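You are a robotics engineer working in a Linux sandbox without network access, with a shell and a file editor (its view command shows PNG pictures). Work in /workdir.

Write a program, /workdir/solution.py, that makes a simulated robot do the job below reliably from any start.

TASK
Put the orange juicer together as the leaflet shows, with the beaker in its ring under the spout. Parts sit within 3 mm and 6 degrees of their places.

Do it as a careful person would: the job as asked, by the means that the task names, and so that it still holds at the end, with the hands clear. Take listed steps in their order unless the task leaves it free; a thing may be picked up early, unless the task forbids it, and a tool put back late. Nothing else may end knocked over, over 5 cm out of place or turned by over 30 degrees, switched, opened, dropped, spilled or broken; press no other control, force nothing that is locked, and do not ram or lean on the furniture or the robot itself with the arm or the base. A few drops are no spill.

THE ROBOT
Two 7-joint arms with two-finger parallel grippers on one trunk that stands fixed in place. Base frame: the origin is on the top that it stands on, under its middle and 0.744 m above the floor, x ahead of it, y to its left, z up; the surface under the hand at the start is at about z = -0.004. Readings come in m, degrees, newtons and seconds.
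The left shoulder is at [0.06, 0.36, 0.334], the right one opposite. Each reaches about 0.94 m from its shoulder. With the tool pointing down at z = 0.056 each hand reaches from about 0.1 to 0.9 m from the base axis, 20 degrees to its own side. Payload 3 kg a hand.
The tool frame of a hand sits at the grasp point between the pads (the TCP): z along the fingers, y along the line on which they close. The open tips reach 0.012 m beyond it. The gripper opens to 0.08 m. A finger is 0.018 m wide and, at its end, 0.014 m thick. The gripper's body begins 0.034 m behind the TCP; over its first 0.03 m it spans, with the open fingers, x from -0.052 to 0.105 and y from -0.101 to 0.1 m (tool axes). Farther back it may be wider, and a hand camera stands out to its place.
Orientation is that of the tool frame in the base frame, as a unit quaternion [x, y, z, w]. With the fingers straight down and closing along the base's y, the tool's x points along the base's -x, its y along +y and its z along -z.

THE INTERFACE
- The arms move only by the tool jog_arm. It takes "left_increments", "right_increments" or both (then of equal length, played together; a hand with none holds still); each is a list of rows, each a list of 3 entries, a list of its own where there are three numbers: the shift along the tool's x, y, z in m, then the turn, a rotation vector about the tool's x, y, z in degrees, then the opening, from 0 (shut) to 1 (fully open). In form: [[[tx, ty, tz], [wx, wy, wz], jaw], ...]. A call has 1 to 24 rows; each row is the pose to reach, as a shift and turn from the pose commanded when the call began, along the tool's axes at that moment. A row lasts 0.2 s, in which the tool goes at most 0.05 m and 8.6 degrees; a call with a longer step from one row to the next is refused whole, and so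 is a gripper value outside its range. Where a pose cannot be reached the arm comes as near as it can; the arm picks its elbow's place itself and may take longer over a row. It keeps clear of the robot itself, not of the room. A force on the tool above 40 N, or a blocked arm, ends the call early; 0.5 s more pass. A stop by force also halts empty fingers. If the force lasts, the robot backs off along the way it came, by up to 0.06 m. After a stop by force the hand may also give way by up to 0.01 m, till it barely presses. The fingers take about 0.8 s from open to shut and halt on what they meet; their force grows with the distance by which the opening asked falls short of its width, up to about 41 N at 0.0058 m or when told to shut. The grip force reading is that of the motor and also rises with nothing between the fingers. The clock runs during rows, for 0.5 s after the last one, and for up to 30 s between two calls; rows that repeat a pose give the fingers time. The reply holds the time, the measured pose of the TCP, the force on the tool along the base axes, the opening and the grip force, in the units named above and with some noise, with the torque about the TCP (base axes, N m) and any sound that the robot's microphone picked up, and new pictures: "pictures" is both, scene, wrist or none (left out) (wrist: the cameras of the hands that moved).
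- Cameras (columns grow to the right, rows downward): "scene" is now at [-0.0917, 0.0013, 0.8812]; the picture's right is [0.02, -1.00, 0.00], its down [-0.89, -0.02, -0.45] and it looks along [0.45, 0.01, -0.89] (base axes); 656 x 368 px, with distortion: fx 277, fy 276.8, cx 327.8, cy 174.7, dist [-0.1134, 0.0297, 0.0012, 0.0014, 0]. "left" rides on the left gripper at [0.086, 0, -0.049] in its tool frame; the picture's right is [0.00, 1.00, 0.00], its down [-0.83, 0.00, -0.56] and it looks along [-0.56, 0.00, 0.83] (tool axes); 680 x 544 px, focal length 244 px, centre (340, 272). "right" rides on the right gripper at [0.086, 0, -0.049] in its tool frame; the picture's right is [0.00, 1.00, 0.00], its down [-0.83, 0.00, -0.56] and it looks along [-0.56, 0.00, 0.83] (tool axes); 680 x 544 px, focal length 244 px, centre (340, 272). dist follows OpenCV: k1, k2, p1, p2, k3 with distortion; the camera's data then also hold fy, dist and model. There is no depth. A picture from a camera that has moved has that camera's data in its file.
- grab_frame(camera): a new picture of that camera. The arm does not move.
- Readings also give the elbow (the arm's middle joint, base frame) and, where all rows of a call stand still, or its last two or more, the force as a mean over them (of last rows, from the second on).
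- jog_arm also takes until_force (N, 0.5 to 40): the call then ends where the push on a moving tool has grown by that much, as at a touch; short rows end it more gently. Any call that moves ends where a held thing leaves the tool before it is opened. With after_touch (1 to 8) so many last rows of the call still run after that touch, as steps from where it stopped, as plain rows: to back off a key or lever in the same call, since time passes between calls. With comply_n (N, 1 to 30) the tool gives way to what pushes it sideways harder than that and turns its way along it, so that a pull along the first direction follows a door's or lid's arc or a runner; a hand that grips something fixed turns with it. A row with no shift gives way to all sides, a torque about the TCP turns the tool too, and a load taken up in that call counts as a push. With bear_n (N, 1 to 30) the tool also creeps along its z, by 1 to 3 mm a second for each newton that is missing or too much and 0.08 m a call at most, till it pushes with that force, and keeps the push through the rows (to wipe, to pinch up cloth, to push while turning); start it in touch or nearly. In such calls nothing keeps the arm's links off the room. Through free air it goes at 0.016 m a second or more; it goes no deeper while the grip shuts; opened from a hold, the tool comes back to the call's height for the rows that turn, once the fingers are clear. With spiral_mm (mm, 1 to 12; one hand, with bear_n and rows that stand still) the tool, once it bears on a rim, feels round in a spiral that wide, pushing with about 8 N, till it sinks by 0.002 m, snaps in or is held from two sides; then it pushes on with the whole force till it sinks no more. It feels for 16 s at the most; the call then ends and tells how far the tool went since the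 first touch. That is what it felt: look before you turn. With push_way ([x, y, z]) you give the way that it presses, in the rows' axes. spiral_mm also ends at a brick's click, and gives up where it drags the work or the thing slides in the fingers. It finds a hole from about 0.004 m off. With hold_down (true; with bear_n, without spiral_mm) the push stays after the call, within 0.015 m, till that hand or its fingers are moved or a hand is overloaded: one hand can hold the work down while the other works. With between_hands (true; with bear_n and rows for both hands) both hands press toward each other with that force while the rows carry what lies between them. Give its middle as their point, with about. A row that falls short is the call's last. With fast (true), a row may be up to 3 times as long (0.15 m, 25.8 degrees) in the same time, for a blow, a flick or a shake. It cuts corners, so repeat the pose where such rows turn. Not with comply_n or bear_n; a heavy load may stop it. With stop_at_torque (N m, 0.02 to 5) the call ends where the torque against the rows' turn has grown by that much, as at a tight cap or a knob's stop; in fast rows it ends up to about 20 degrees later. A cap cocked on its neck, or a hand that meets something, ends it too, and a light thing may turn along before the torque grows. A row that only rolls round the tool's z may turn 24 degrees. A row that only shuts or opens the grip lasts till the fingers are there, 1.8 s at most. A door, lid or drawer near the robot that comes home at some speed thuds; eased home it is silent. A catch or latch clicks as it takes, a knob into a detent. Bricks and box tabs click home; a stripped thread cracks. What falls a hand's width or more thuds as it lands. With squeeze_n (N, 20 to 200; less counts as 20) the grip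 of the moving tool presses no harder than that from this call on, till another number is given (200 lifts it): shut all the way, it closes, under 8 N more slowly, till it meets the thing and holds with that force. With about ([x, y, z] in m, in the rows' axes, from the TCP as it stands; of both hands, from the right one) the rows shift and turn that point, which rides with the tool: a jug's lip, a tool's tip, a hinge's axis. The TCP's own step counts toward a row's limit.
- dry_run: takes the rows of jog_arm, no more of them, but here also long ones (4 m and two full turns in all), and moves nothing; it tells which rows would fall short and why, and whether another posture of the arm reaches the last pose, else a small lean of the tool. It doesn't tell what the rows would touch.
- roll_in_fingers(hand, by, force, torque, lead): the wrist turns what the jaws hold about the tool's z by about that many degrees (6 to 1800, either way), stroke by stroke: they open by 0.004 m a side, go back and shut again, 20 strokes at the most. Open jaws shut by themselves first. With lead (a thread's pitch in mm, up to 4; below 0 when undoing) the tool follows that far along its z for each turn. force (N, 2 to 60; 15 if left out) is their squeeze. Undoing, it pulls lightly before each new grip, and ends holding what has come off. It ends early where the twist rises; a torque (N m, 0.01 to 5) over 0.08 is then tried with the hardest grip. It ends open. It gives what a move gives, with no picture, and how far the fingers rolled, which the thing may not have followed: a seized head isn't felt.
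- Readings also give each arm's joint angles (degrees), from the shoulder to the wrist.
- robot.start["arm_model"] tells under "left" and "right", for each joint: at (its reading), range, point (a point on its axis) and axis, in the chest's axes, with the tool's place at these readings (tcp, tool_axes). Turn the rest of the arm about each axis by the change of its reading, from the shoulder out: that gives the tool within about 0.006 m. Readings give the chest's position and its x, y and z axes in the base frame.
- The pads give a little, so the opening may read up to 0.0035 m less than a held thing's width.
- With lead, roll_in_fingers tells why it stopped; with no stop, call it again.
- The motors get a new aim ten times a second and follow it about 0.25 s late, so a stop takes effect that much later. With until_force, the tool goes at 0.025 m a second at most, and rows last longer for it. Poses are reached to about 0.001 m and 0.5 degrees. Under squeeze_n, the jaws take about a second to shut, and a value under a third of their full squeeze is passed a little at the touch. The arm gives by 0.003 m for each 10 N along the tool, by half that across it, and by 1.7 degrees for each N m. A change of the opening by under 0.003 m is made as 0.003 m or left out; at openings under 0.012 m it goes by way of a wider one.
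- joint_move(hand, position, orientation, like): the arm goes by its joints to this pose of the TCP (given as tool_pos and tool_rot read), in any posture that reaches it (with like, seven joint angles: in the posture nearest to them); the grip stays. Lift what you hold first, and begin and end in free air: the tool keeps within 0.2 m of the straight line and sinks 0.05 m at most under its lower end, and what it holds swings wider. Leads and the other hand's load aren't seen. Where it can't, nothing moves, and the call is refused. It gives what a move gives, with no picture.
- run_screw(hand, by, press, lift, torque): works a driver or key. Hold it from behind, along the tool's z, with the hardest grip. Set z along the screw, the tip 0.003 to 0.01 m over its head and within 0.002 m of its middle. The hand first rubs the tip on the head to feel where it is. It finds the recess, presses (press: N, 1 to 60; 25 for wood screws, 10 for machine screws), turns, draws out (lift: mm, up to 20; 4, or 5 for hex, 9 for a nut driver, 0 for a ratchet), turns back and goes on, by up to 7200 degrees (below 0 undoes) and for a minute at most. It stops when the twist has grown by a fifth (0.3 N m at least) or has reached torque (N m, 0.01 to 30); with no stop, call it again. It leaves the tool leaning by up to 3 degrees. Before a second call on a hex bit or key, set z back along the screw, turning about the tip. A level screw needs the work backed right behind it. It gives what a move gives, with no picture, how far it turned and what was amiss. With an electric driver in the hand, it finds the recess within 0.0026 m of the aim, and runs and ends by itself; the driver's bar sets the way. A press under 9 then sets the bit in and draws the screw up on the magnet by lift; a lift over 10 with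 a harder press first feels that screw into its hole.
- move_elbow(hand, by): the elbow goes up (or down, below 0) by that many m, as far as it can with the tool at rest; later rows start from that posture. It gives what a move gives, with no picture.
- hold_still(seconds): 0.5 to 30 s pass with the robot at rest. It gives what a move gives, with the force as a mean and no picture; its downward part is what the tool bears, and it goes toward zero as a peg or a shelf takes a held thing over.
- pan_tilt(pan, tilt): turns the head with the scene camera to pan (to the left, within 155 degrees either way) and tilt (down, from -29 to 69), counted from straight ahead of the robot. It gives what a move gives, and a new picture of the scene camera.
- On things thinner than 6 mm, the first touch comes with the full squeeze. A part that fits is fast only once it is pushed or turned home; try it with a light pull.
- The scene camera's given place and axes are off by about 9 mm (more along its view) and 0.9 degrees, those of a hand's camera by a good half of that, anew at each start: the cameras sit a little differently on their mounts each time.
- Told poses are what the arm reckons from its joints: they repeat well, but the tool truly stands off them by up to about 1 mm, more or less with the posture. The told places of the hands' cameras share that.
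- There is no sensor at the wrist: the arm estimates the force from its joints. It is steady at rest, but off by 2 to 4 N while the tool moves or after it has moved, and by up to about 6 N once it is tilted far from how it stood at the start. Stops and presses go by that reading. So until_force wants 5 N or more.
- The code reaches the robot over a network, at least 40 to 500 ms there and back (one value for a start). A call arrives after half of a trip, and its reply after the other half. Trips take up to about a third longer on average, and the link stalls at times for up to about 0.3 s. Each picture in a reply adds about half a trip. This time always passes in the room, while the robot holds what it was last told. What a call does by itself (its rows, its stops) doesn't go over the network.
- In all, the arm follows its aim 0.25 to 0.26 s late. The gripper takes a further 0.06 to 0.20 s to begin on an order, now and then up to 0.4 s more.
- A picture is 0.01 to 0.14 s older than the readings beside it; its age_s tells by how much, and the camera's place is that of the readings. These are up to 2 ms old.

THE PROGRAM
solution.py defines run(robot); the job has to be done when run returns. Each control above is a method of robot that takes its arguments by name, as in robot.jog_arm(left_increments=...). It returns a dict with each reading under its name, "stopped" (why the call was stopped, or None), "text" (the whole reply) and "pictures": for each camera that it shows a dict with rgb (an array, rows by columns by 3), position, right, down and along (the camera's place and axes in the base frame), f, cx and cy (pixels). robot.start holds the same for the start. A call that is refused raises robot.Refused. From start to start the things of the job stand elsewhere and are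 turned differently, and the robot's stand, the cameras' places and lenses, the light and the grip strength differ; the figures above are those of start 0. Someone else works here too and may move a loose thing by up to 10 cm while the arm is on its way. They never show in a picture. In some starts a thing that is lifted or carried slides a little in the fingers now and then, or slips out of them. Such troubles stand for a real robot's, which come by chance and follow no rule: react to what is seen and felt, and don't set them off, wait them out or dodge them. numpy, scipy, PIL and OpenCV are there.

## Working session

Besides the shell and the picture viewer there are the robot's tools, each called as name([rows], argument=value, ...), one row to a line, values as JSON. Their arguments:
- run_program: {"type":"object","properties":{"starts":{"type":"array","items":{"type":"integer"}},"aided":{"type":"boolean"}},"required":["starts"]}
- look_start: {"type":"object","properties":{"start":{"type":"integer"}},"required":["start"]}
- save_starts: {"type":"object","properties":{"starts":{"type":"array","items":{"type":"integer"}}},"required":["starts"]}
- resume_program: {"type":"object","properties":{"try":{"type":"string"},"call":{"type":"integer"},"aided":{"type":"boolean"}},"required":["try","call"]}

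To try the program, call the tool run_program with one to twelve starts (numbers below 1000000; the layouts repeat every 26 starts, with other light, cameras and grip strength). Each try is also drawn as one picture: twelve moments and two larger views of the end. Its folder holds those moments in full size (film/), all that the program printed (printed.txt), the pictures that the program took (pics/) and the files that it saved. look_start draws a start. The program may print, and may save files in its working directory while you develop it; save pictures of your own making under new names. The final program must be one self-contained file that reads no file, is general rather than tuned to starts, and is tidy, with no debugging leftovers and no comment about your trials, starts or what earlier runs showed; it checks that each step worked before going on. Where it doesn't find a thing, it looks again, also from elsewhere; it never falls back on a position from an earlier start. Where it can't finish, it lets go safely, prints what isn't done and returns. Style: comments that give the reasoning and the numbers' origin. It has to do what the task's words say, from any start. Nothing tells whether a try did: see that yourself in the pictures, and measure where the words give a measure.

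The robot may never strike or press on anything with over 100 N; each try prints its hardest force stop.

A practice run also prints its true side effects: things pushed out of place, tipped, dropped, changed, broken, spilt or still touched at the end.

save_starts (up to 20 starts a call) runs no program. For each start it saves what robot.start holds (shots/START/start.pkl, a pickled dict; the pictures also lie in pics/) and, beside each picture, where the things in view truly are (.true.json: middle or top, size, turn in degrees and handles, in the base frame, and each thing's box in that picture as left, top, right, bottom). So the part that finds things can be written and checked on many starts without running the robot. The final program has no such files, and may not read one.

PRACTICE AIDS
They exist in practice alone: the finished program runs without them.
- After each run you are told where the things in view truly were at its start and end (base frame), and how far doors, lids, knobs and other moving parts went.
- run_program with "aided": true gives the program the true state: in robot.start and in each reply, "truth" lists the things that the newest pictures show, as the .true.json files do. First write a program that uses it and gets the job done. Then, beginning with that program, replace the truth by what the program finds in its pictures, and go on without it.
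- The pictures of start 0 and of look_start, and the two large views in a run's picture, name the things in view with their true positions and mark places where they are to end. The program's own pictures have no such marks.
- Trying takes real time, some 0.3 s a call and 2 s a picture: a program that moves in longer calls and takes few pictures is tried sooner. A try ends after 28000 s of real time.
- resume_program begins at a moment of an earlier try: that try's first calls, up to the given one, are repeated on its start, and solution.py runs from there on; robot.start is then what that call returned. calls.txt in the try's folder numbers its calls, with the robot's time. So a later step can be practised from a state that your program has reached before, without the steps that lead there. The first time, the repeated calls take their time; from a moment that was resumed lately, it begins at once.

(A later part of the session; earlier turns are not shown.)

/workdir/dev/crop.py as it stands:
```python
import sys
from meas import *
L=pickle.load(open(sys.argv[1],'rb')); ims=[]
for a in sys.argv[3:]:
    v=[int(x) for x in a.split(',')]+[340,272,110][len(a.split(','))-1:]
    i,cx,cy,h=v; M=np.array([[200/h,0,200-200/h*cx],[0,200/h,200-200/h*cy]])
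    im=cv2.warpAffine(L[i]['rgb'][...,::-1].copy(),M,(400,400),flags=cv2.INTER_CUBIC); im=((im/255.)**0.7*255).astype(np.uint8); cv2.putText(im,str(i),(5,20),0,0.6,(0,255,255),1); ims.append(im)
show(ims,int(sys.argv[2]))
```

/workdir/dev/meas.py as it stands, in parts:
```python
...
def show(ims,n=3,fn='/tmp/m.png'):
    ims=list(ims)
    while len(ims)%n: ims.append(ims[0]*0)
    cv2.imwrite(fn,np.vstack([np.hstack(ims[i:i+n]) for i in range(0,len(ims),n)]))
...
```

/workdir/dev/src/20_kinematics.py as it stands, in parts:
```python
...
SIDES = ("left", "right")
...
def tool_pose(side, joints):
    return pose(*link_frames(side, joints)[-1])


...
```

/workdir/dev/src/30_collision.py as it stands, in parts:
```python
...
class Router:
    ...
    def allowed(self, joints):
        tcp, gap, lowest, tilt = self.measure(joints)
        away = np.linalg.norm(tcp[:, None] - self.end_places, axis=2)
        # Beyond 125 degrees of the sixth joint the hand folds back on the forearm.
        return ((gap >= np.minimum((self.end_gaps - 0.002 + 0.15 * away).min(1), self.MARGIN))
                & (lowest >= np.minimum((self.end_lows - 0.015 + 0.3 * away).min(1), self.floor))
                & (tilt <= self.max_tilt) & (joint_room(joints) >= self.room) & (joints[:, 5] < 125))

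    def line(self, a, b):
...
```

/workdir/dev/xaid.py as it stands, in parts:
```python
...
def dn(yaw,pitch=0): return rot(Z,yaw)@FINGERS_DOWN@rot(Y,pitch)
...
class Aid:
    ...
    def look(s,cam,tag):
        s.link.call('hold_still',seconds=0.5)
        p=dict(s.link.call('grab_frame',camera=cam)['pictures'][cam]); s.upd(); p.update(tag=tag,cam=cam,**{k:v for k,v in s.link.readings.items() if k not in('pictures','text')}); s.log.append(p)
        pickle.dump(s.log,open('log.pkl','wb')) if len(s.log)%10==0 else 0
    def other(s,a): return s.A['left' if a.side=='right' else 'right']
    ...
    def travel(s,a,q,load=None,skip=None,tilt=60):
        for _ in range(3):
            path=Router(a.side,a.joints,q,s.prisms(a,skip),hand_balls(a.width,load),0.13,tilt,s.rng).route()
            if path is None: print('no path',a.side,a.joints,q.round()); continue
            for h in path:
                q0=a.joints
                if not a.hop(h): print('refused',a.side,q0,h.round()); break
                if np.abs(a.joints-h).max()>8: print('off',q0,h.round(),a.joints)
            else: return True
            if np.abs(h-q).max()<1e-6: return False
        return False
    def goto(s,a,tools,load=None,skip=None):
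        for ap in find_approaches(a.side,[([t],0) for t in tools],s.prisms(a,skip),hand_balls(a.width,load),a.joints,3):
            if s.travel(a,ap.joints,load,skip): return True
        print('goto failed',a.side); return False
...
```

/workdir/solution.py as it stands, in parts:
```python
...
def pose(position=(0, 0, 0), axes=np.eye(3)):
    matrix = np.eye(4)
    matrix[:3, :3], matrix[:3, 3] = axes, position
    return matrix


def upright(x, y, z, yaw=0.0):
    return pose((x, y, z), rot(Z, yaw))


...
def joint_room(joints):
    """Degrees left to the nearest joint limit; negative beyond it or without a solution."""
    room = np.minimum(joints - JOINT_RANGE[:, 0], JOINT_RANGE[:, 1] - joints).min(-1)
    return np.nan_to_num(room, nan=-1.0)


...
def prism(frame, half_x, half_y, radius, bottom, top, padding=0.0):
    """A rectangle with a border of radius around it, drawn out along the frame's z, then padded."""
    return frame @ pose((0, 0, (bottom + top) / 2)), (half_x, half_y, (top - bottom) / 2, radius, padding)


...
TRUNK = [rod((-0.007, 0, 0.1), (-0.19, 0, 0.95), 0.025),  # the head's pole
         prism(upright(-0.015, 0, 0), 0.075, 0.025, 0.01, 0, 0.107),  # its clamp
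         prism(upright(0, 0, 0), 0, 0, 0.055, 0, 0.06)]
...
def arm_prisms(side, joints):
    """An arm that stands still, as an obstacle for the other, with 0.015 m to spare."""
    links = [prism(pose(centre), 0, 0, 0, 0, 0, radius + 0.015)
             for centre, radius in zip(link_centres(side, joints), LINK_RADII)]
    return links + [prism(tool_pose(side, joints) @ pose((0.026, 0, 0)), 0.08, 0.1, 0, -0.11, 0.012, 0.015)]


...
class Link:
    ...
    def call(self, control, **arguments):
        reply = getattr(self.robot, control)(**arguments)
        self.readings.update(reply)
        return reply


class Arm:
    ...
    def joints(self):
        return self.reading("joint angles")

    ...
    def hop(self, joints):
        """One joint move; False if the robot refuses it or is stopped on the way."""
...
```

```bash
cd /workdir/dev; python - <<'E'
from meas import *
L={k:pickle.load(open(f'../runs/{k}_start13/log.pkl','rb')) for k in ('010','013','014')}
allp=L['010']+L['013']+L['014']; pickle.dump(allp,open('log13.pkl','wb'))
ims=[]
for t in ('juice beaker near','drive spindle near','juicer bowl near','pulp strainer near','lemon cone near','orange cone near','dust cover near','dust cover left'):
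    p=[p for p in allp if p['tag']==t][0]; im=p['rgb'][80:520,120:560,::-1]; im=np.ascontiguousarray(((im/255.)**0.7*255).astype(np.uint8)); ims.append(im)
show(ims,4); print([(i,p['tag']) for i,p in enumerate(allp) if i>=30])
E
```

```text
[(30, 's0'), (31, 'scene'), (32, 'pulp strainer hover'), (33, 'pulp strainer low'), (34, 'pulp strainer open'), (35, 'pulp strainer held'), (36, 'pulp strainer -50'), (37, 'pulp strainer -100'), (38, 'pulp strainer over'), (39, 'pulp strainer near'), (40, 'pulp strainer touch'), (41, 'pulp strainer left'), (42, 'pulp strainer scene'), (43, 's0'), (44, 'scene'), (45, 'lemon cone hover'), (46, 'lemon cone low'), (47, 'lemon cone open'), (48, 'lemon cone held'), (49, 'lemon cone over'), (50, 'lemon cone near'), (51, 'lemon cone touch'), (52, 'lemon cone twisted'), (53, 'lemon cone left'), (54, 'lemon cone scene'), (55, 'orange cone hover'), (56, 'orange cone low'), (57, 'orange cone open'), (58, 'orange cone held'), (59, 'orange cone over'), (60, 'orange cone near'), (61, 'orange cone touch'), (62, 'orange cone left'), (63, 'orange cone scene'), (64, 'dust cover hover'), (65, 'dust cover low'), (66, 'dust cover open'), (67, 'dust cover held'), (68, 'dust cover -50'), (69, 'dust cover -100'), (70, 'dust cover over'), (71, 'dust cover near'), (72, 'dust cover touch'), (73, 'dust cover left'), (74, 'dust cover scene')]
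```

View /tmp/m.png

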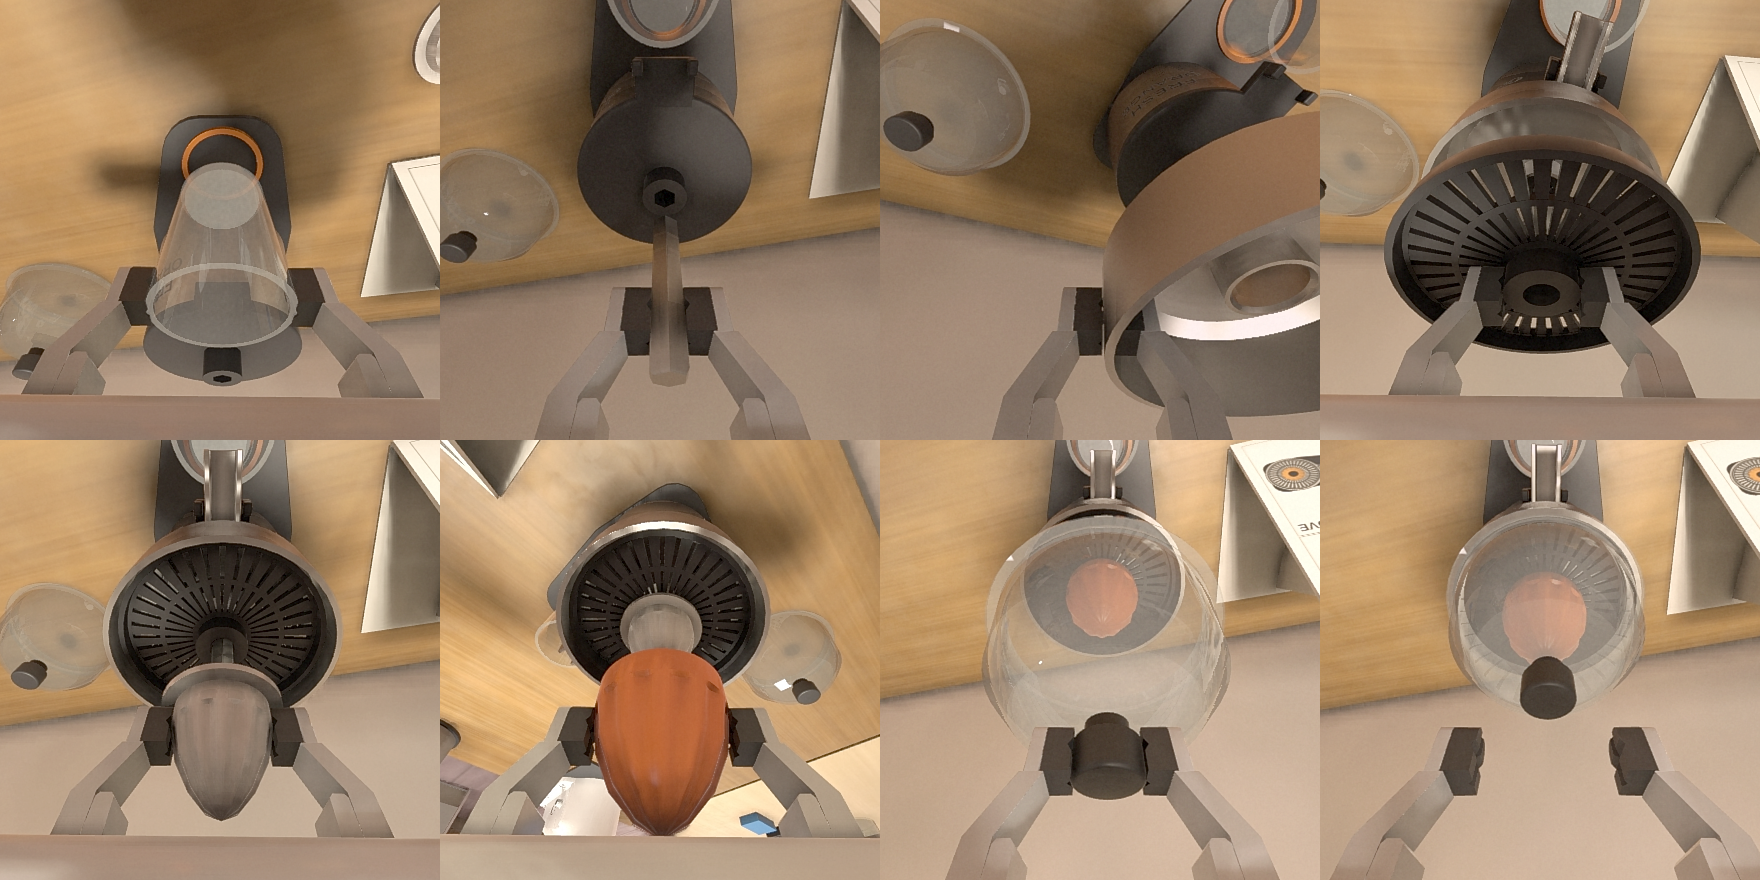

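```bash
cd /workdir/dev; python crop.py log13.pkl 4 36,340,272,130 37,340,272,130 68,340,260,130 69,340,272,130 33,340,260,150 22,430,260,170 11,340,300,120 14,340,272,60 3,340,340,120 46,340,310,80 56,340,310,90 19,340,300,110
```

```text
(no output)
```

View /tmp/m.png

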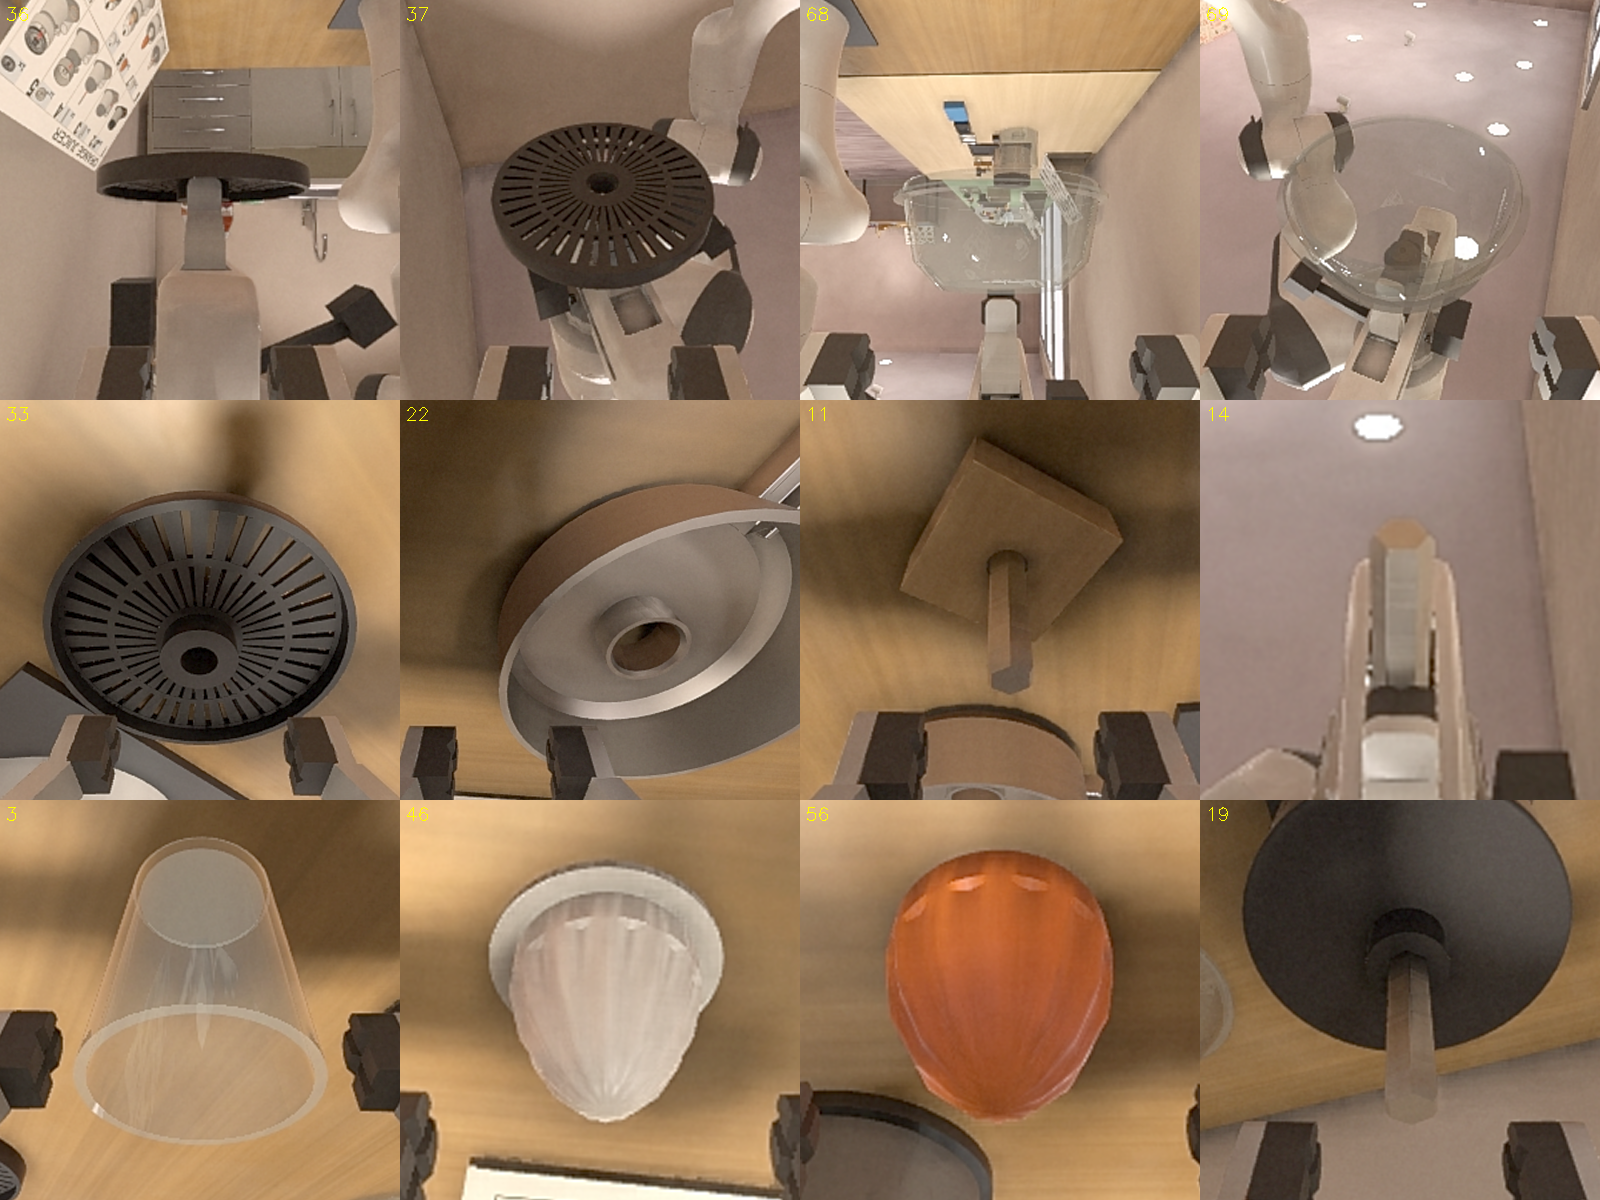

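```bash
cd /workdir/dev; cat > x7.py <<'E'
PARK=np.array([-130.,-8,0,132,0,56,0])
def run(robot):
    s=Aid(robot); A=s.A
    def prisms(a,skip=None):
        ob=s.other(a); return TRUNK+arm_prisms(ob.side,ob.joints)+[prism(upright(0,0,0),2,2,0,-0.1,0.2),prism(upright(1.06,0,0),0.5,2,0,0,1),prism(upright(0.7,0.3,0),0.2,0.5,0,0,0.28),prism(upright(0,1.5,0),2,0.5,0,0,1),prism(upright(0,-1.5,0),2,0.5,0,0,1)]
    s.prisms=prisms
    for a in A.values(): s.travel(a,PARK)
    s.link.call('pan_tilt',pan=0,tilt=62); s.look('scene','scene')
    for a in A.values():
        sg=1 if a.side=='left' else -1
        for yaw in (90,0,-90,180):
            if s.goto(a,[pose((0.37,0.13*sg,0.31),dn(yaw*sg,10))]): s.look(a.side,'survey'); print(a.side,yaw,a.joints)
        s.travel(a,PARK)
    pickle.dump(s.log,open('log.pkl','wb'))
E
sed -i "s/if np.abs(a.joints-h).max()>8: print('off',q0,h.round(),a.joints)/pass/" xaid.py; cat src/[1-4]0_*.py xaid.py x7.py > ../solution.py
```

```text
(no output)
```

run_program(starts=[26,27], aided=true)

```text
start 26: the program ran to its end; ended at 83 s after 31 calls; force stops 0; side effects: none; picture: runs/015_start26/film.png
truly, at the start (base frame, m): juicer base middle [0.372, 0.024, 0.054], turned 88.0 degrees; juice beaker middle [0.39, -0.131, 0.034], turned 159.0 degrees; drive spindle middle [0.316, 0.195, 0.036], turned -61.0 degrees; juicer bowl middle [0.376, 0.386, 0.019], turned -148.0 degrees; pulp strainer middle [0.195, -0.236, 0.004], turned -36.0 degrees; lemon cone middle [0.207, 0.285, 0.018], turned 84.0 degrees; orange cone middle [0.167, 0.168, 0.023], turned -88.0 degrees; dust cover middle [0.472, -0.28, 0.04], turned -16.0 degrees; leaflet middle [0.612, 0.338, 0.129], turned -88.0 degrees; spindle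 holder middle [0.316, 0.195, 0.008], turned -61.0 degrees
truly, at the end (base frame, m): juicer base middle [0.372, 0.024, 0.054], turned 88.0 degrees; juice beaker middle [0.39, -0.131, 0.034], turned 159.0 degrees; drive spindle middle [0.316, 0.195, 0.036], turned -61.0 degrees; juicer bowl middle [0.376, 0.386, 0.019], turned -148.0 degrees; pulp strainer middle [0.195, -0.236, 0.004], turned -36.0 degrees; lemon cone middle [0.207, 0.285, 0.018], turned 84.0 degrees; orange cone middle [0.167, 0.168, 0.023], turned -88.0 degrees; dust cover middle [0.472, -0.28, 0.04], turned -16.0 degrees
no path right [  9.5   0.    5.1 116.6   0.   63.3  14.6] [-130.   -8.    0.  132.    0.   56.    0.]
no path right [  9.5   0.    5.1 116.6   0.   63.3  14.6] [-130.   -8.    0.  132.    0.   56.    0.]
no path right [  9.5   0.    5.1 116.6   0.   63.3  14.6] [-130.   -8.    0.  132.    0.   56.    0.]
left 90 [  7.9 -32.8  24.7 152.4  26.7  55.9 104.8]
left 0 [ 28.9 -22.1   5.  143.6   7.8  67.1  29.7]
left -90 [ 29.2 -23.5  10.2 145.1  -4.2  64.4 -49.6]
left 180 [  31.5  -31.7    7.1  155.    -2.7   48.6 -140.5]
no path right [  9.5   0.    5.1 116.6   0.   63.3  14.6] [  8. -33.  24. 153.  26.  56. 105.]
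no path right [  9.5   0.    5.1 116.6   0.   63.3  14.6] [  8. -33.  24. 153.  26.  56. 105.]
no path right [  9.5   0.    5.1 116.6   0.   63.3  14.6] [  8. -33.  24. 153.  26.  56. 105.]
goto failed right
no path right [  9.5   0.    5.1 116.6   0.   63.3  14.6] [ 30. -22.   4. 144.   8.  67.  30.]
no path right [  9.5   0.    5.1 116.6   0.   63.3  14.6] [ 30. -22.   4. 144.   8.  67.  30.]
no path right [  9.5   0.    5.1 116.6   0.   63.3  14.6] [ 30. -22.   4. 144.   8.  67.  30.]
goto failed right
no path right [  9.5   0.    5.1 116.6   0.   63.3  14.6] [ 28. -24.  11. 145.  -4.  64. -50.]
no path right [  9.5   0.    5.1 116.6   0.   63.3  14.6] [ 28. -24.  11. 145.  -4.  64. -50.]
no path right [  9.5   0.    5.1 116.6   0.   63.3  14.6] [ 28. -24.  11. 145.  -4.  64. -50.]
goto failed right
right 180 [  31.7  -31.8    7.   155.3   -3.4   48.4 -139.8]

start 27: the program ran to its end; ended at 71 s after 44 calls; force stops 0; side effects: none; picture: runs/015_start27/film.png
truly, at the start (base frame, m): juicer base middle [0.534, 0.061, 0.051], turned 92.0 degrees; juice beaker middle [0.295, 0.071, 0.03], turned -64.0 degrees; drive spindle middle [0.304, 0.188, 0.033], turned -56.0 degrees; juicer bowl middle [0.278, 0.435, 0.015], turned -137.0 degrees; pulp strainer middle [0.119, -0.165, 0.001], turned -168.0 degrees; lemon cone middle [0.441, 0.188, 0.014], turned -11.0 degrees; orange cone middle [0.321, -0.158, 0.02], turned -26.0 degrees; dust cover middle [0.546, -0.199, 0.037], turned -172.0 degrees; spindle holder middle [0.304, 0.188, 0.005], turned -56.0 degrees; leaflet middle [0.578, 0.475, 0.126], turned -92.0 degrees
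truly, at the end (base frame, m): juicer base middle [0.534, 0.061, 0.051], turned 92.0 degrees; juice beaker middle [0.295, 0.071, 0.03], turned -64.0 degrees; drive spindle middle [0.304, 0.188, 0.033], turned -56.0 degrees; juicer bowl middle [0.278, 0.435, 0.015], turned -137.0 degrees; pulp strainer middle [0.119, -0.165, 0.001], turned -168.0 degrees; lemon cone middle [0.441, 0.188, 0.014], turned -11.0 degrees; orange cone middle [0.321, -0.158, 0.02], turned -26.0 degrees; dust cover middle [0.546, -0.199, 0.037], turned -172.0 degrees
refused left [ 18.9  -9.8   5.6 129.4   1.1  60.3  23.9] [-21. -62.  20. 132.  18.  67.  18.]
left 90 [  7.8 -33.   24.8 152.5  26.7  56.  104.8]
left 0 [ 28.6 -22.1   5.2 143.6   8.   67.   29.7]
left -90 [ 29.  -23.5  10.3 145.1  -4.2  64.3 -49.8]
left 180 [  31.3  -31.7    7.4  155.1   -2.8   48.7 -140.5]
right 90 [  7.9 -33.   24.7 152.5  26.7  56.1 105.1]
right 0 [ 29.1 -22.1   4.8 143.6   7.9  67.1  29.7]
right -90 [ 29.4 -23.8  10.  145.4  -4.5  64.3 -49.6]
right 180 [  31.   -31.8    7.6  155.1   -2.6   48.7 -140.7]
```

```bash
cd /workdir/dev; cat > /tmp/t.py <<'E'
import pickle
exec(''.join(open(f'/workdir/dev/src/{f}').read() for f in ('10_geometry.py','20_kinematics.py','30_collision.py')))
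np.set_printoptions(precision=3,suppress=True,linewidth=200)
S=[pickle.load(open(f'/workdir/shots/{s}/start.pkl','rb')) for s in range(26)]
for side in SIDES:
    Q=np.array([s[side+'_joint angles'] for s in S]); P=np.array([s[side+'_tool_pos'] for s in S]); print(Q.min(0),Q.max(0),P.min(0),P.max(0))
    for q in Q[:0]: print(q)
for q in ([0,-22,0,142,0,60,0],[0,-8,0,132,0,56,0],[0,-12,0,134,0,58,0]): print(tool_pose('right',np.array(q,float))[:3,3])
E
python /tmp/t.py
```

```text
[-27.6 -32.7  -2.1  95.6  -1.6  51.1 -27. ] [ 32.9  18.7  23.8 147.7   5.7  68.9  34.3] [0.422 0.002 0.274] [0.645 0.543 0.376]
[-18.1 -35.7  -1.8  85.9  -1.8  50.9 -19.2] [ 34.   23.1  10.5 147.9   2.9  74.9  37.3] [ 0.399 -0.484  0.274] [0.623 0.031 0.387]
[ 0.48 -0.36  0.33]
[ 0.55  -0.36   0.305]
[ 0.532 -0.36   0.32 ]
```

```bash
cd /workdir/dev; python - <<'E'
s=open('x7.py').read()
s=s.replace("    for a in A.values(): s.travel(a,PARK)\n","    for a in A.values(): print(a.hop(np.array([a.joints[0],-28,0,146,0,62,a.joints[6]])),s.travel(a,PARK),end=' ')\n",1).replace("; print(a.side,yaw,a.joints)","")
open('x7.py','w').write(s)
s=open('src/30_collision.py').read()
s=s.replace("""        # Beyond 125 degrees of the sixth joint the hand folds back on the forearm.
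""","""        # Past these angles the elbow swings out behind, and the hand folds back on the forearm.
""").replace("& (joint_room(joints) >= self.room) & (joints[:, 5] < 125))","& (joint_room(joints) >= self.room)\n                & (joints[:, 1] > min(-45, self.ends[:, 1].min() - 5)) & (joints[:, 5] < 125))")
open('src/30_collision.py','w').write(s)
E
cat src/[1-4]0_*.py xaid.py x7.py > ../solution.py
```

```text
(no output)
```

run_program(starts=[28,29,30,32,34,35,37,41,45,47,49,51], aided=true)

```text
start 28: the program ran to its end; ended at 103 s after 48 calls; force stops 0; side effects: none; picture: runs/016_start28/film.png
truly, at the start (base frame, m): juicer base middle [0.328, 0.091, 0.049], turned -84.0 degrees; juice beaker middle [0.138, 0.058, 0.028], turned 127.0 degrees; drive spindle middle [0.282, 0.223, 0.031], turned -101.0 degrees; juicer bowl middle [0.265, 0.419, 0.013], turned 119.0 degrees; pulp strainer middle [0.208, -0.184, -0.001], turned -90.0 degrees; lemon cone middle [0.412, 0.237, 0.012], turned -6.0 degrees; orange cone middle [0.265, -0.056, 0.018], turned -44.0 degrees; dust cover middle [0.502, -0.131, 0.035], turned -120.0 degrees; leaflet middle [0.598, 0.38, 0.124], turned -87.0 degrees; spindle holder middle [0.282, 0.223, 0.003], turned -101.0 degrees
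truly, at the end (base frame, m): juicer base middle [0.328, 0.091, 0.049], turned -84.0 degrees; juice beaker middle [0.138, 0.058, 0.028], turned 127.0 degrees; drive spindle middle [0.282, 0.223, 0.031], turned -101.0 degrees; juicer bowl middle [0.265, 0.419, 0.013], turned 119.0 degrees; pulp strainer middle [0.208, -0.184, -0.001], turned -90.0 degrees; lemon cone middle [0.412, 0.237, 0.012], turned -6.0 degrees; orange cone middle [0.265, -0.056, 0.018], turned -44.0 degrees; dust cover middle [0.502, -0.131, 0.035], turned -120.0 degrees
True True True True

start 29: the program ran to its end; ended at 76 s after 47 calls; force stops 0; side effects: none; picture: runs/016_start29/film.png
truly, at the start (base frame, m): juicer base middle [0.346, 0.163, 0.056], turned -109.0 degrees; juice beaker middle [0.52, -0.123, 0.036], turned -132.0 degrees; drive spindle middle [0.157, 0.244, 0.038], turned -67.0 degrees; juicer bowl middle [0.326, 0.526, 0.021], turned -18.0 degrees; pulp strainer middle [0.184, -0.228, 0.006], turned -109.0 degrees; lemon cone middle [0.289, 0.318, 0.02], turned -82.0 degrees; orange cone middle [0.538, 0.024, 0.025], turned 29.0 degrees; dust cover middle [0.376, -0.074, 0.042], turned -176.0 degrees; leaflet middle [0.602, 0.411, 0.131], turned -90.0 degrees; spindle holder middle [0.157, 0.244, 0.01], turned -67.0 degrees
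truly, at the end (base frame, m): juicer base middle [0.346, 0.163, 0.056], turned -109.0 degrees; juice beaker middle [0.52, -0.123, 0.036], turned -132.0 degrees; drive spindle middle [0.157, 0.244, 0.038], turned -67.0 degrees; juicer bowl middle [0.326, 0.526, 0.021], turned -18.0 degrees; pulp strainer middle [0.184, -0.228, 0.006], turned -109.0 degrees; lemon cone middle [0.289, 0.318, 0.02], turned -82.0 degrees; orange cone middle [0.538, 0.024, 0.025], turned 29.0 degrees; dust cover middle [0.376, -0.074, 0.042], turned -176.0 degrees
True True True True

start 30: the program ran to its end; ended at 79 s after 46 calls; force stops 0; side effects: none; picture: runs/016_start30/film.png
truly, at the start (base frame, m): juicer base middle [0.399, 0.016, 0.056], turned 13.0 degrees; juice beaker middle [0.19, -0.175, 0.036], turned 64.0 degrees; drive spindle middle [0.176, 0.112, 0.038], turned -109.0 degrees; juicer bowl middle [0.344, 0.317, 0.021], turned -129.0 degrees; pulp strainer middle [0.284, -0.349, 0.006], turned -90.0 degrees; lemon cone middle [0.089, 0.208, 0.02], turned -39.0 degrees; orange cone middle [0.561, -0.053, 0.025], turned -12.0 degrees; dust cover middle [0.541, -0.348, 0.042], turned -92.0 degrees; leaflet middle [0.571, 0.286, 0.131], turned -85.0 degrees
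truly, at the end (base frame, m): juicer base middle [0.399, 0.016, 0.056], turned 13.0 degrees; juice beaker middle [0.19, -0.175, 0.036], turned 64.0 degrees; drive spindle middle [0.176, 0.112, 0.038], turned -109.0 degrees; juicer bowl middle [0.344, 0.317, 0.021], turned -129.0 degrees; pulp strainer middle [0.284, -0.349, 0.006], turned -90.0 degrees; lemon cone middle [0.089, 0.208, 0.02], turned -39.0 degrees; orange cone middle [0.561, -0.053, 0.025], turned -12.0 degrees; dust cover middle [0.541, -0.348, 0.042], turned -92.0 degrees
True True True True

start 32: the program ran to its end; ended at 91 s after 45 calls; force stops 0; side effects: none; picture: runs/016_start32/film.png
truly, at the start (base frame, m): juicer base middle [0.33, 0.075, 0.056], turned 55.0 degrees; juice beaker middle [0.535, 0.071, 0.035], turned 76.0 degrees; drive spindle middle [0.348, 0.298, 0.038], turned -105.0 degrees; juicer bowl middle [0.27, 0.454, 0.02], turned -107.0 degrees; pulp strainer middle [0.173, -0.178, 0.006], turned -42.0 degrees; lemon cone middle [0.217, 0.287, 0.019], turned 66.0 degrees; orange cone middle [0.405, -0.127, 0.025], turned 106.0 degrees; dust cover middle [0.549, -0.264, 0.042], turned 123.0 degrees; leaflet middle [0.566, 0.417, 0.13], turned -84.0 degrees; spindle holder middle [0.348, 0.298, 0.01], turned -105.0 degrees
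truly, at the end (base frame, m): juicer base middle [0.33, 0.075, 0.056], turned 55.0 degrees; juice beaker middle [0.535, 0.071, 0.035], turned 76.0 degrees; drive spindle middle [0.348, 0.298, 0.038], turned -105.0 degrees; juicer bowl middle [0.27, 0.454, 0.02], turned -107.0 degrees; pulp strainer middle [0.173, -0.178, 0.006], turned -42.0 degrees; lemon cone middle [0.217, 0.287, 0.019], turned 66.0 degrees; orange cone middle [0.405, -0.127, 0.025], turned 106.0 degrees; dust cover middle [0.549, -0.264, 0.042], turned 123.0 degrees
True True True True

start 34: the program ran to its end; ended at 74 s after 44 calls; force stops 0; side effects: none; picture: runs/016_start34/film.png
truly, at the start (base frame, m): juicer base middle [0.543, 0.014, 0.05], turned 89.0 degrees; juice beaker middle [0.188, -0.04, 0.03], turned -32.0 degrees; drive spindle middle [0.254, 0.089, 0.032], turned -122.0 degrees; juicer bowl middle [0.309, 0.391, 0.015], turned 118.0 degrees; pulp strainer middle [0.057, -0.191, 0.0], turned 175.0 degrees; lemon cone middle [0.258, 0.189, 0.014], turned -178.0 degrees; orange cone middle [0.405, -0.288, 0.019], turned -5.0 degrees; dust cover middle [0.389, -0.161, 0.036], turned -89.0 degrees; leaflet middle [0.616, 0.308, 0.125], turned -96.0 degrees
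truly, at the end (base frame, m): juicer base middle [0.543, 0.014, 0.05], turned 89.0 degrees; juice beaker middle [0.188, -0.04, 0.03], turned -32.0 degrees; drive spindle middle [0.254, 0.089, 0.032], turned -122.0 degrees; juicer bowl middle [0.309, 0.391, 0.015], turned 118.0 degrees; pulp strainer middle [0.057, -0.191, 0.0], turned 175.0 degrees; lemon cone middle [0.258, 0.189, 0.014], turned -178.0 degrees; orange cone middle [0.405, -0.288, 0.019], turned -5.0 degrees; dust cover middle [0.389, -0.161, 0.036], turned -89.0 degrees
True True True True

start 35: the program ran to its end; ended at 91 s after 45 calls; force stops 0; side effects: none; picture: runs/016_start35/film.png
truly, at the start (base frame, m): juicer base middle [0.203, 0.174, 0.05], turned -91.0 degrees; juice beaker middle [0.438, 0.105, 0.03], turned -18.0 degrees; drive spindle middle [0.222, 0.337, 0.032], turned -95.0 degrees; juicer bowl middle [0.341, 0.395, 0.015], turned 3.0 degrees; pulp strainer middle [0.152, -0.2, 0.0], turned 4.0 degrees; orange cone middle [0.473, 0.013, 0.019], turned 50.0 degrees; dust cover middle [0.418, -0.236, 0.036], turned -87.0 degrees; leaflet middle [0.563, 0.448, 0.125], turned -87.0 degrees; spindle holder middle [0.222, 0.337, 0.004], turned -95.0 degrees
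truly, at the end (base frame, m): juicer base middle [0.203, 0.174, 0.05], turned -91.0 degrees; juice beaker middle [0.438, 0.105, 0.03], turned -18.0 degrees; drive spindle middle [0.222, 0.337, 0.032], turned -95.0 degrees; juicer bowl middle [0.341, 0.395, 0.015], turned 3.0 degrees; pulp strainer middle [0.152, -0.2, 0.0], turned 4.0 degrees; lemon cone middle [0.189, 0.482, 0.014], turned -16.0 degrees; orange cone middle [0.473, 0.013, 0.019], turned 50.0 degrees; dust cover middle [0.418, -0.236, 0.036], turned -87.0 degrees
True True True True

start 37: the program ran to its end; ended at 79 s after 44 calls; force stops 0; side effects: none; picture: runs/016_start37/film.png
truly, at the start (base frame, m): juicer base middle [0.303, -0.089, 0.051], turned -89.0 degrees; juice beaker middle [0.398, -0.251, 0.03], turned 24.0 degrees; drive spindle middle [0.215, 0.048, 0.033], turned -76.0 degrees; juicer bowl middle [0.276, 0.308, 0.015], turned -109.0 degrees; pulp strainer middle [0.259, -0.395, 0.001], turned -171.0 degrees; lemon cone middle [0.316, 0.055, 0.014], turned -23.0 degrees; orange cone middle [0.566, 0.013, 0.02], turned -60.0 degrees; dust cover middle [0.608, -0.259, 0.037], turned -128.0 degrees; leaflet middle [0.591, 0.288, 0.125], turned -88.0 degrees
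truly, at the end (base frame, m): juicer base middle [0.303, -0.089, 0.051], turned -89.0 degrees; juice beaker middle [0.398, -0.251, 0.03], turned 24.0 degrees; drive spindle middle [0.215, 0.048, 0.033], turned -76.0 degrees; juicer bowl middle [0.276, 0.308, 0.015], turned -109.0 degrees; pulp strainer middle [0.259, -0.395, 0.001], turned -171.0 degrees; lemon cone middle [0.316, 0.055, 0.014], turned -23.0 degrees; orange cone middle [0.566, 0.013, 0.02], turned -60.0 degrees; dust cover middle [0.608, -0.259, 0.037], turned -128.0 degrees
True True True True

start 41: the program ran to its end; ended at 74 s after 45 calls; force stops 0; side effects: none; picture: runs/016_start41/film.png
truly, at the start (base frame, m): juicer base middle [0.338, 0.073, 0.049], turned 93.0 degrees; juice beaker middle [0.101, -0.073, 0.028], turned 50.0 degrees; drive spindle middle [0.152, 0.106, 0.031], turned -89.0 degrees; juicer bowl middle [0.331, 0.406, 0.013], turned 39.0 degrees; pulp strainer middle [0.142, -0.224, -0.001], turned 96.0 degrees; lemon cone middle [0.421, 0.211, 0.012], turned 144.0 degrees; orange cone middle [0.213, -0.097, 0.018], turned -129.0 degrees; dust cover middle [0.456, -0.224, 0.035], turned 23.0 degrees; leaflet middle [0.615, 0.305, 0.123], turned -96.0 degrees
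truly, at the end (base frame, m): juicer base middle [0.338, 0.073, 0.049], turned 93.0 degrees; juice beaker middle [0.101, -0.073, 0.028], turned 50.0 degrees; drive spindle middle [0.152, 0.106, 0.031], turned -89.0 degrees; juicer bowl middle [0.331, 0.406, 0.013], turned 39.0 degrees; pulp strainer middle [0.142, -0.224, -0.001], turned 96.0 degrees; lemon cone middle [0.421, 0.211, 0.012], turned 144.0 degrees; orange cone middle [0.213, -0.097, 0.018], turned -129.0 degrees; dust cover middle [0.456, -0.224, 0.035], turned 23.0 degrees
True True True True

start 45: the program ran to its end; ended at 90 s after 45 calls; force stops 0; side effects: none; picture: runs/016_start45/film.png
truly, at the start (base frame, m): juicer base middle [0.368, 0.148, 0.057], turned 81.0 degrees; juice beaker middle [0.343, 0.006, 0.037], turned -167.0 degrees; drive spindle middle [0.35, 0.27, 0.039], turned -97.0 degrees; juicer bowl middle [0.303, 0.443, 0.022], turned 73.0 degrees; pulp strainer middle [0.053, -0.148, 0.007], turned -88.0 degrees; lemon cone middle [0.185, 0.031, 0.021], turned 69.0 degrees; orange cone middle [0.201, 0.282, 0.026], turned -128.0 degrees; dust cover middle [0.364, -0.205, 0.043], turned -139.0 degrees; leaflet middle [0.573, 0.454, 0.132], turned -106.0 degrees
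truly, at the end (base frame, m): juicer base middle [0.368, 0.148, 0.057], turned 81.0 degrees; juice beaker middle [0.343, 0.006, 0.037], turned -167.0 degrees; drive spindle middle [0.35, 0.27, 0.039], turned -97.0 degrees; juicer bowl middle [0.303, 0.443, 0.022], turned 73.0 degrees; pulp strainer middle [0.053, -0.148, 0.007], turned -88.0 degrees; lemon cone middle [0.185, 0.031, 0.021], turned 69.0 degrees; orange cone middle [0.201, 0.282, 0.026], turned -128.0 degrees; dust cover middle [0.364, -0.205, 0.043], turned -139.0 degrees
True True True True

start 47: the program ran to its end; ended at 72 s after 44 calls; force stops 0; side effects: none; picture: runs/016_start47/film.png
truly, at the start (base frame, m): juicer base middle [0.227, 0.063, 0.058], turned 84.0 degrees; juice beaker middle [0.244, -0.123, 0.037], turned -15.0 degrees; drive spindle middle [0.263, 0.241, 0.04], turned -91.0 degrees; juicer bowl middle [0.272, 0.395, 0.022], turned -164.0 degrees; pulp strainer middle [0.092, -0.186, 0.008], turned 129.0 degrees; lemon cone middle [0.346, 0.207, 0.021], turned 109.0 degrees; orange cone middle [0.468, 0.027, 0.027], turned -48.0 degrees; dust cover middle [0.409, -0.276, 0.044], turned 23.0 degrees; leaflet middle [0.528, 0.303, 0.133], turned -98.0 degrees
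truly, at the end (base frame, m): juicer base middle [0.227, 0.063, 0.058], turned 84.0 degrees; juice beaker middle [0.244, -0.123, 0.037], turned -15.0 degrees; drive spindle middle [0.263, 0.241, 0.04], turned -91.0 degrees; juicer bowl middle [0.272, 0.395, 0.022], turned -164.0 degrees; pulp strainer middle [0.092, -0.186, 0.008], turned 129.0 degrees; lemon cone middle [0.346, 0.207, 0.021], turned 109.0 degrees; orange cone middle [0.468, 0.027, 0.027], turned -48.0 degrees; dust cover middle [0.409, -0.276, 0.044], turned 23.0 degrees; cooling block middle [0.061, -0.73, 0.01], turned -96.0 degrees; drip grid middle [0.049, -0.855, 0.01], turned -96.0 degrees
True True True True

start 49: the program ran to its end; ended at 96 s after 47 calls; force stops 0; side effects: none; picture: runs/016_start49/film.png
truly, at the start (base frame, m): juicer base middle [0.482, -0.134, 0.053], turned -3.0 degrees; juice beaker middle [0.353, -0.253, 0.032], turned -100.0 degrees; drive spindle middle [0.283, 0.147, 0.035], turned -91.0 degrees; juicer bowl middle [0.287, -0.088, 0.017], turned 58.0 degrees; pulp strainer middle [0.269, -0.393, 0.003], turned 131.0 degrees; lemon cone middle [0.072, 0.175, 0.016], turned -46.0 degrees; orange cone middle [0.369, 0.063, 0.022], turned 4.0 degrees; dust cover middle [0.507, -0.341, 0.039], turned 6.0 degrees; leaflet middle [0.564, 0.273, 0.127], turned -103.0 degrees
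truly, at the end (base frame, m): juicer base middle [0.482, -0.134, 0.053], turned -3.0 degrees; juice beaker middle [0.353, -0.253, 0.032], turned -100.0 degrees; drive spindle middle [0.283, 0.147, 0.035], turned -91.0 degrees; juicer bowl middle [0.287, -0.088, 0.017], turned 58.0 degrees; pulp strainer middle [0.269, -0.393, 0.003], turned 131.0 degrees; lemon cone middle [0.072, 0.175, 0.016], turned -46.0 degrees; orange cone middle [0.369, 0.063, 0.022], turned 4.0 degrees; dust cover middle [0.507, -0.341, 0.039], turned 6.0 degrees
True True True True

start 51: the program ran to its end; ended at 91 s after 46 calls; force stops 0; side effects: none; picture: runs/016_start51/film.png
truly, at the start (base frame, m): juicer base middle [0.21, 0.095, 0.05], turned 91.0 degrees; juice beaker middle [0.339, -0.147, 0.029], turned 57.0 degrees; drive spindle middle [0.343, 0.258, 0.032], turned -101.0 degrees; juicer bowl middle [0.309, 0.438, 0.014], turned -63.0 degrees; pulp strainer middle [0.304, -0.297, 0.0], turned 18.0 degrees; lemon cone middle [0.152, 0.254, 0.013], turned -53.0 degrees; orange cone middle [0.461, -0.088, 0.019], turned -149.0 degrees; dust cover middle [0.491, -0.328, 0.036], turned -176.0 degrees; leaflet middle [0.627, 0.369, 0.125], turned -95.0 degrees; spindle holder middle [0.343, 0.258, 0.004], turned -101.0 degrees
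truly, at the end (base frame, m): juicer base middle [0.21, 0.095, 0.05], turned 91.0 degrees; juice beaker middle [0.339, -0.147, 0.029], turned 57.0 degrees; drive spindle middle [0.343, 0.258, 0.032], turned -101.0 degrees; juicer bowl middle [0.309, 0.438, 0.014], turned -63.0 degrees; pulp strainer middle [0.304, -0.297, 0.0], turned 18.0 degrees; lemon cone middle [0.152, 0.254, 0.013], turned -53.0 degrees; orange cone middle [0.461, -0.088, 0.019], turned -149.0 degrees; dust cover middle [0.491, -0.328, 0.036], turned -176.0 degrees
True True True True
```

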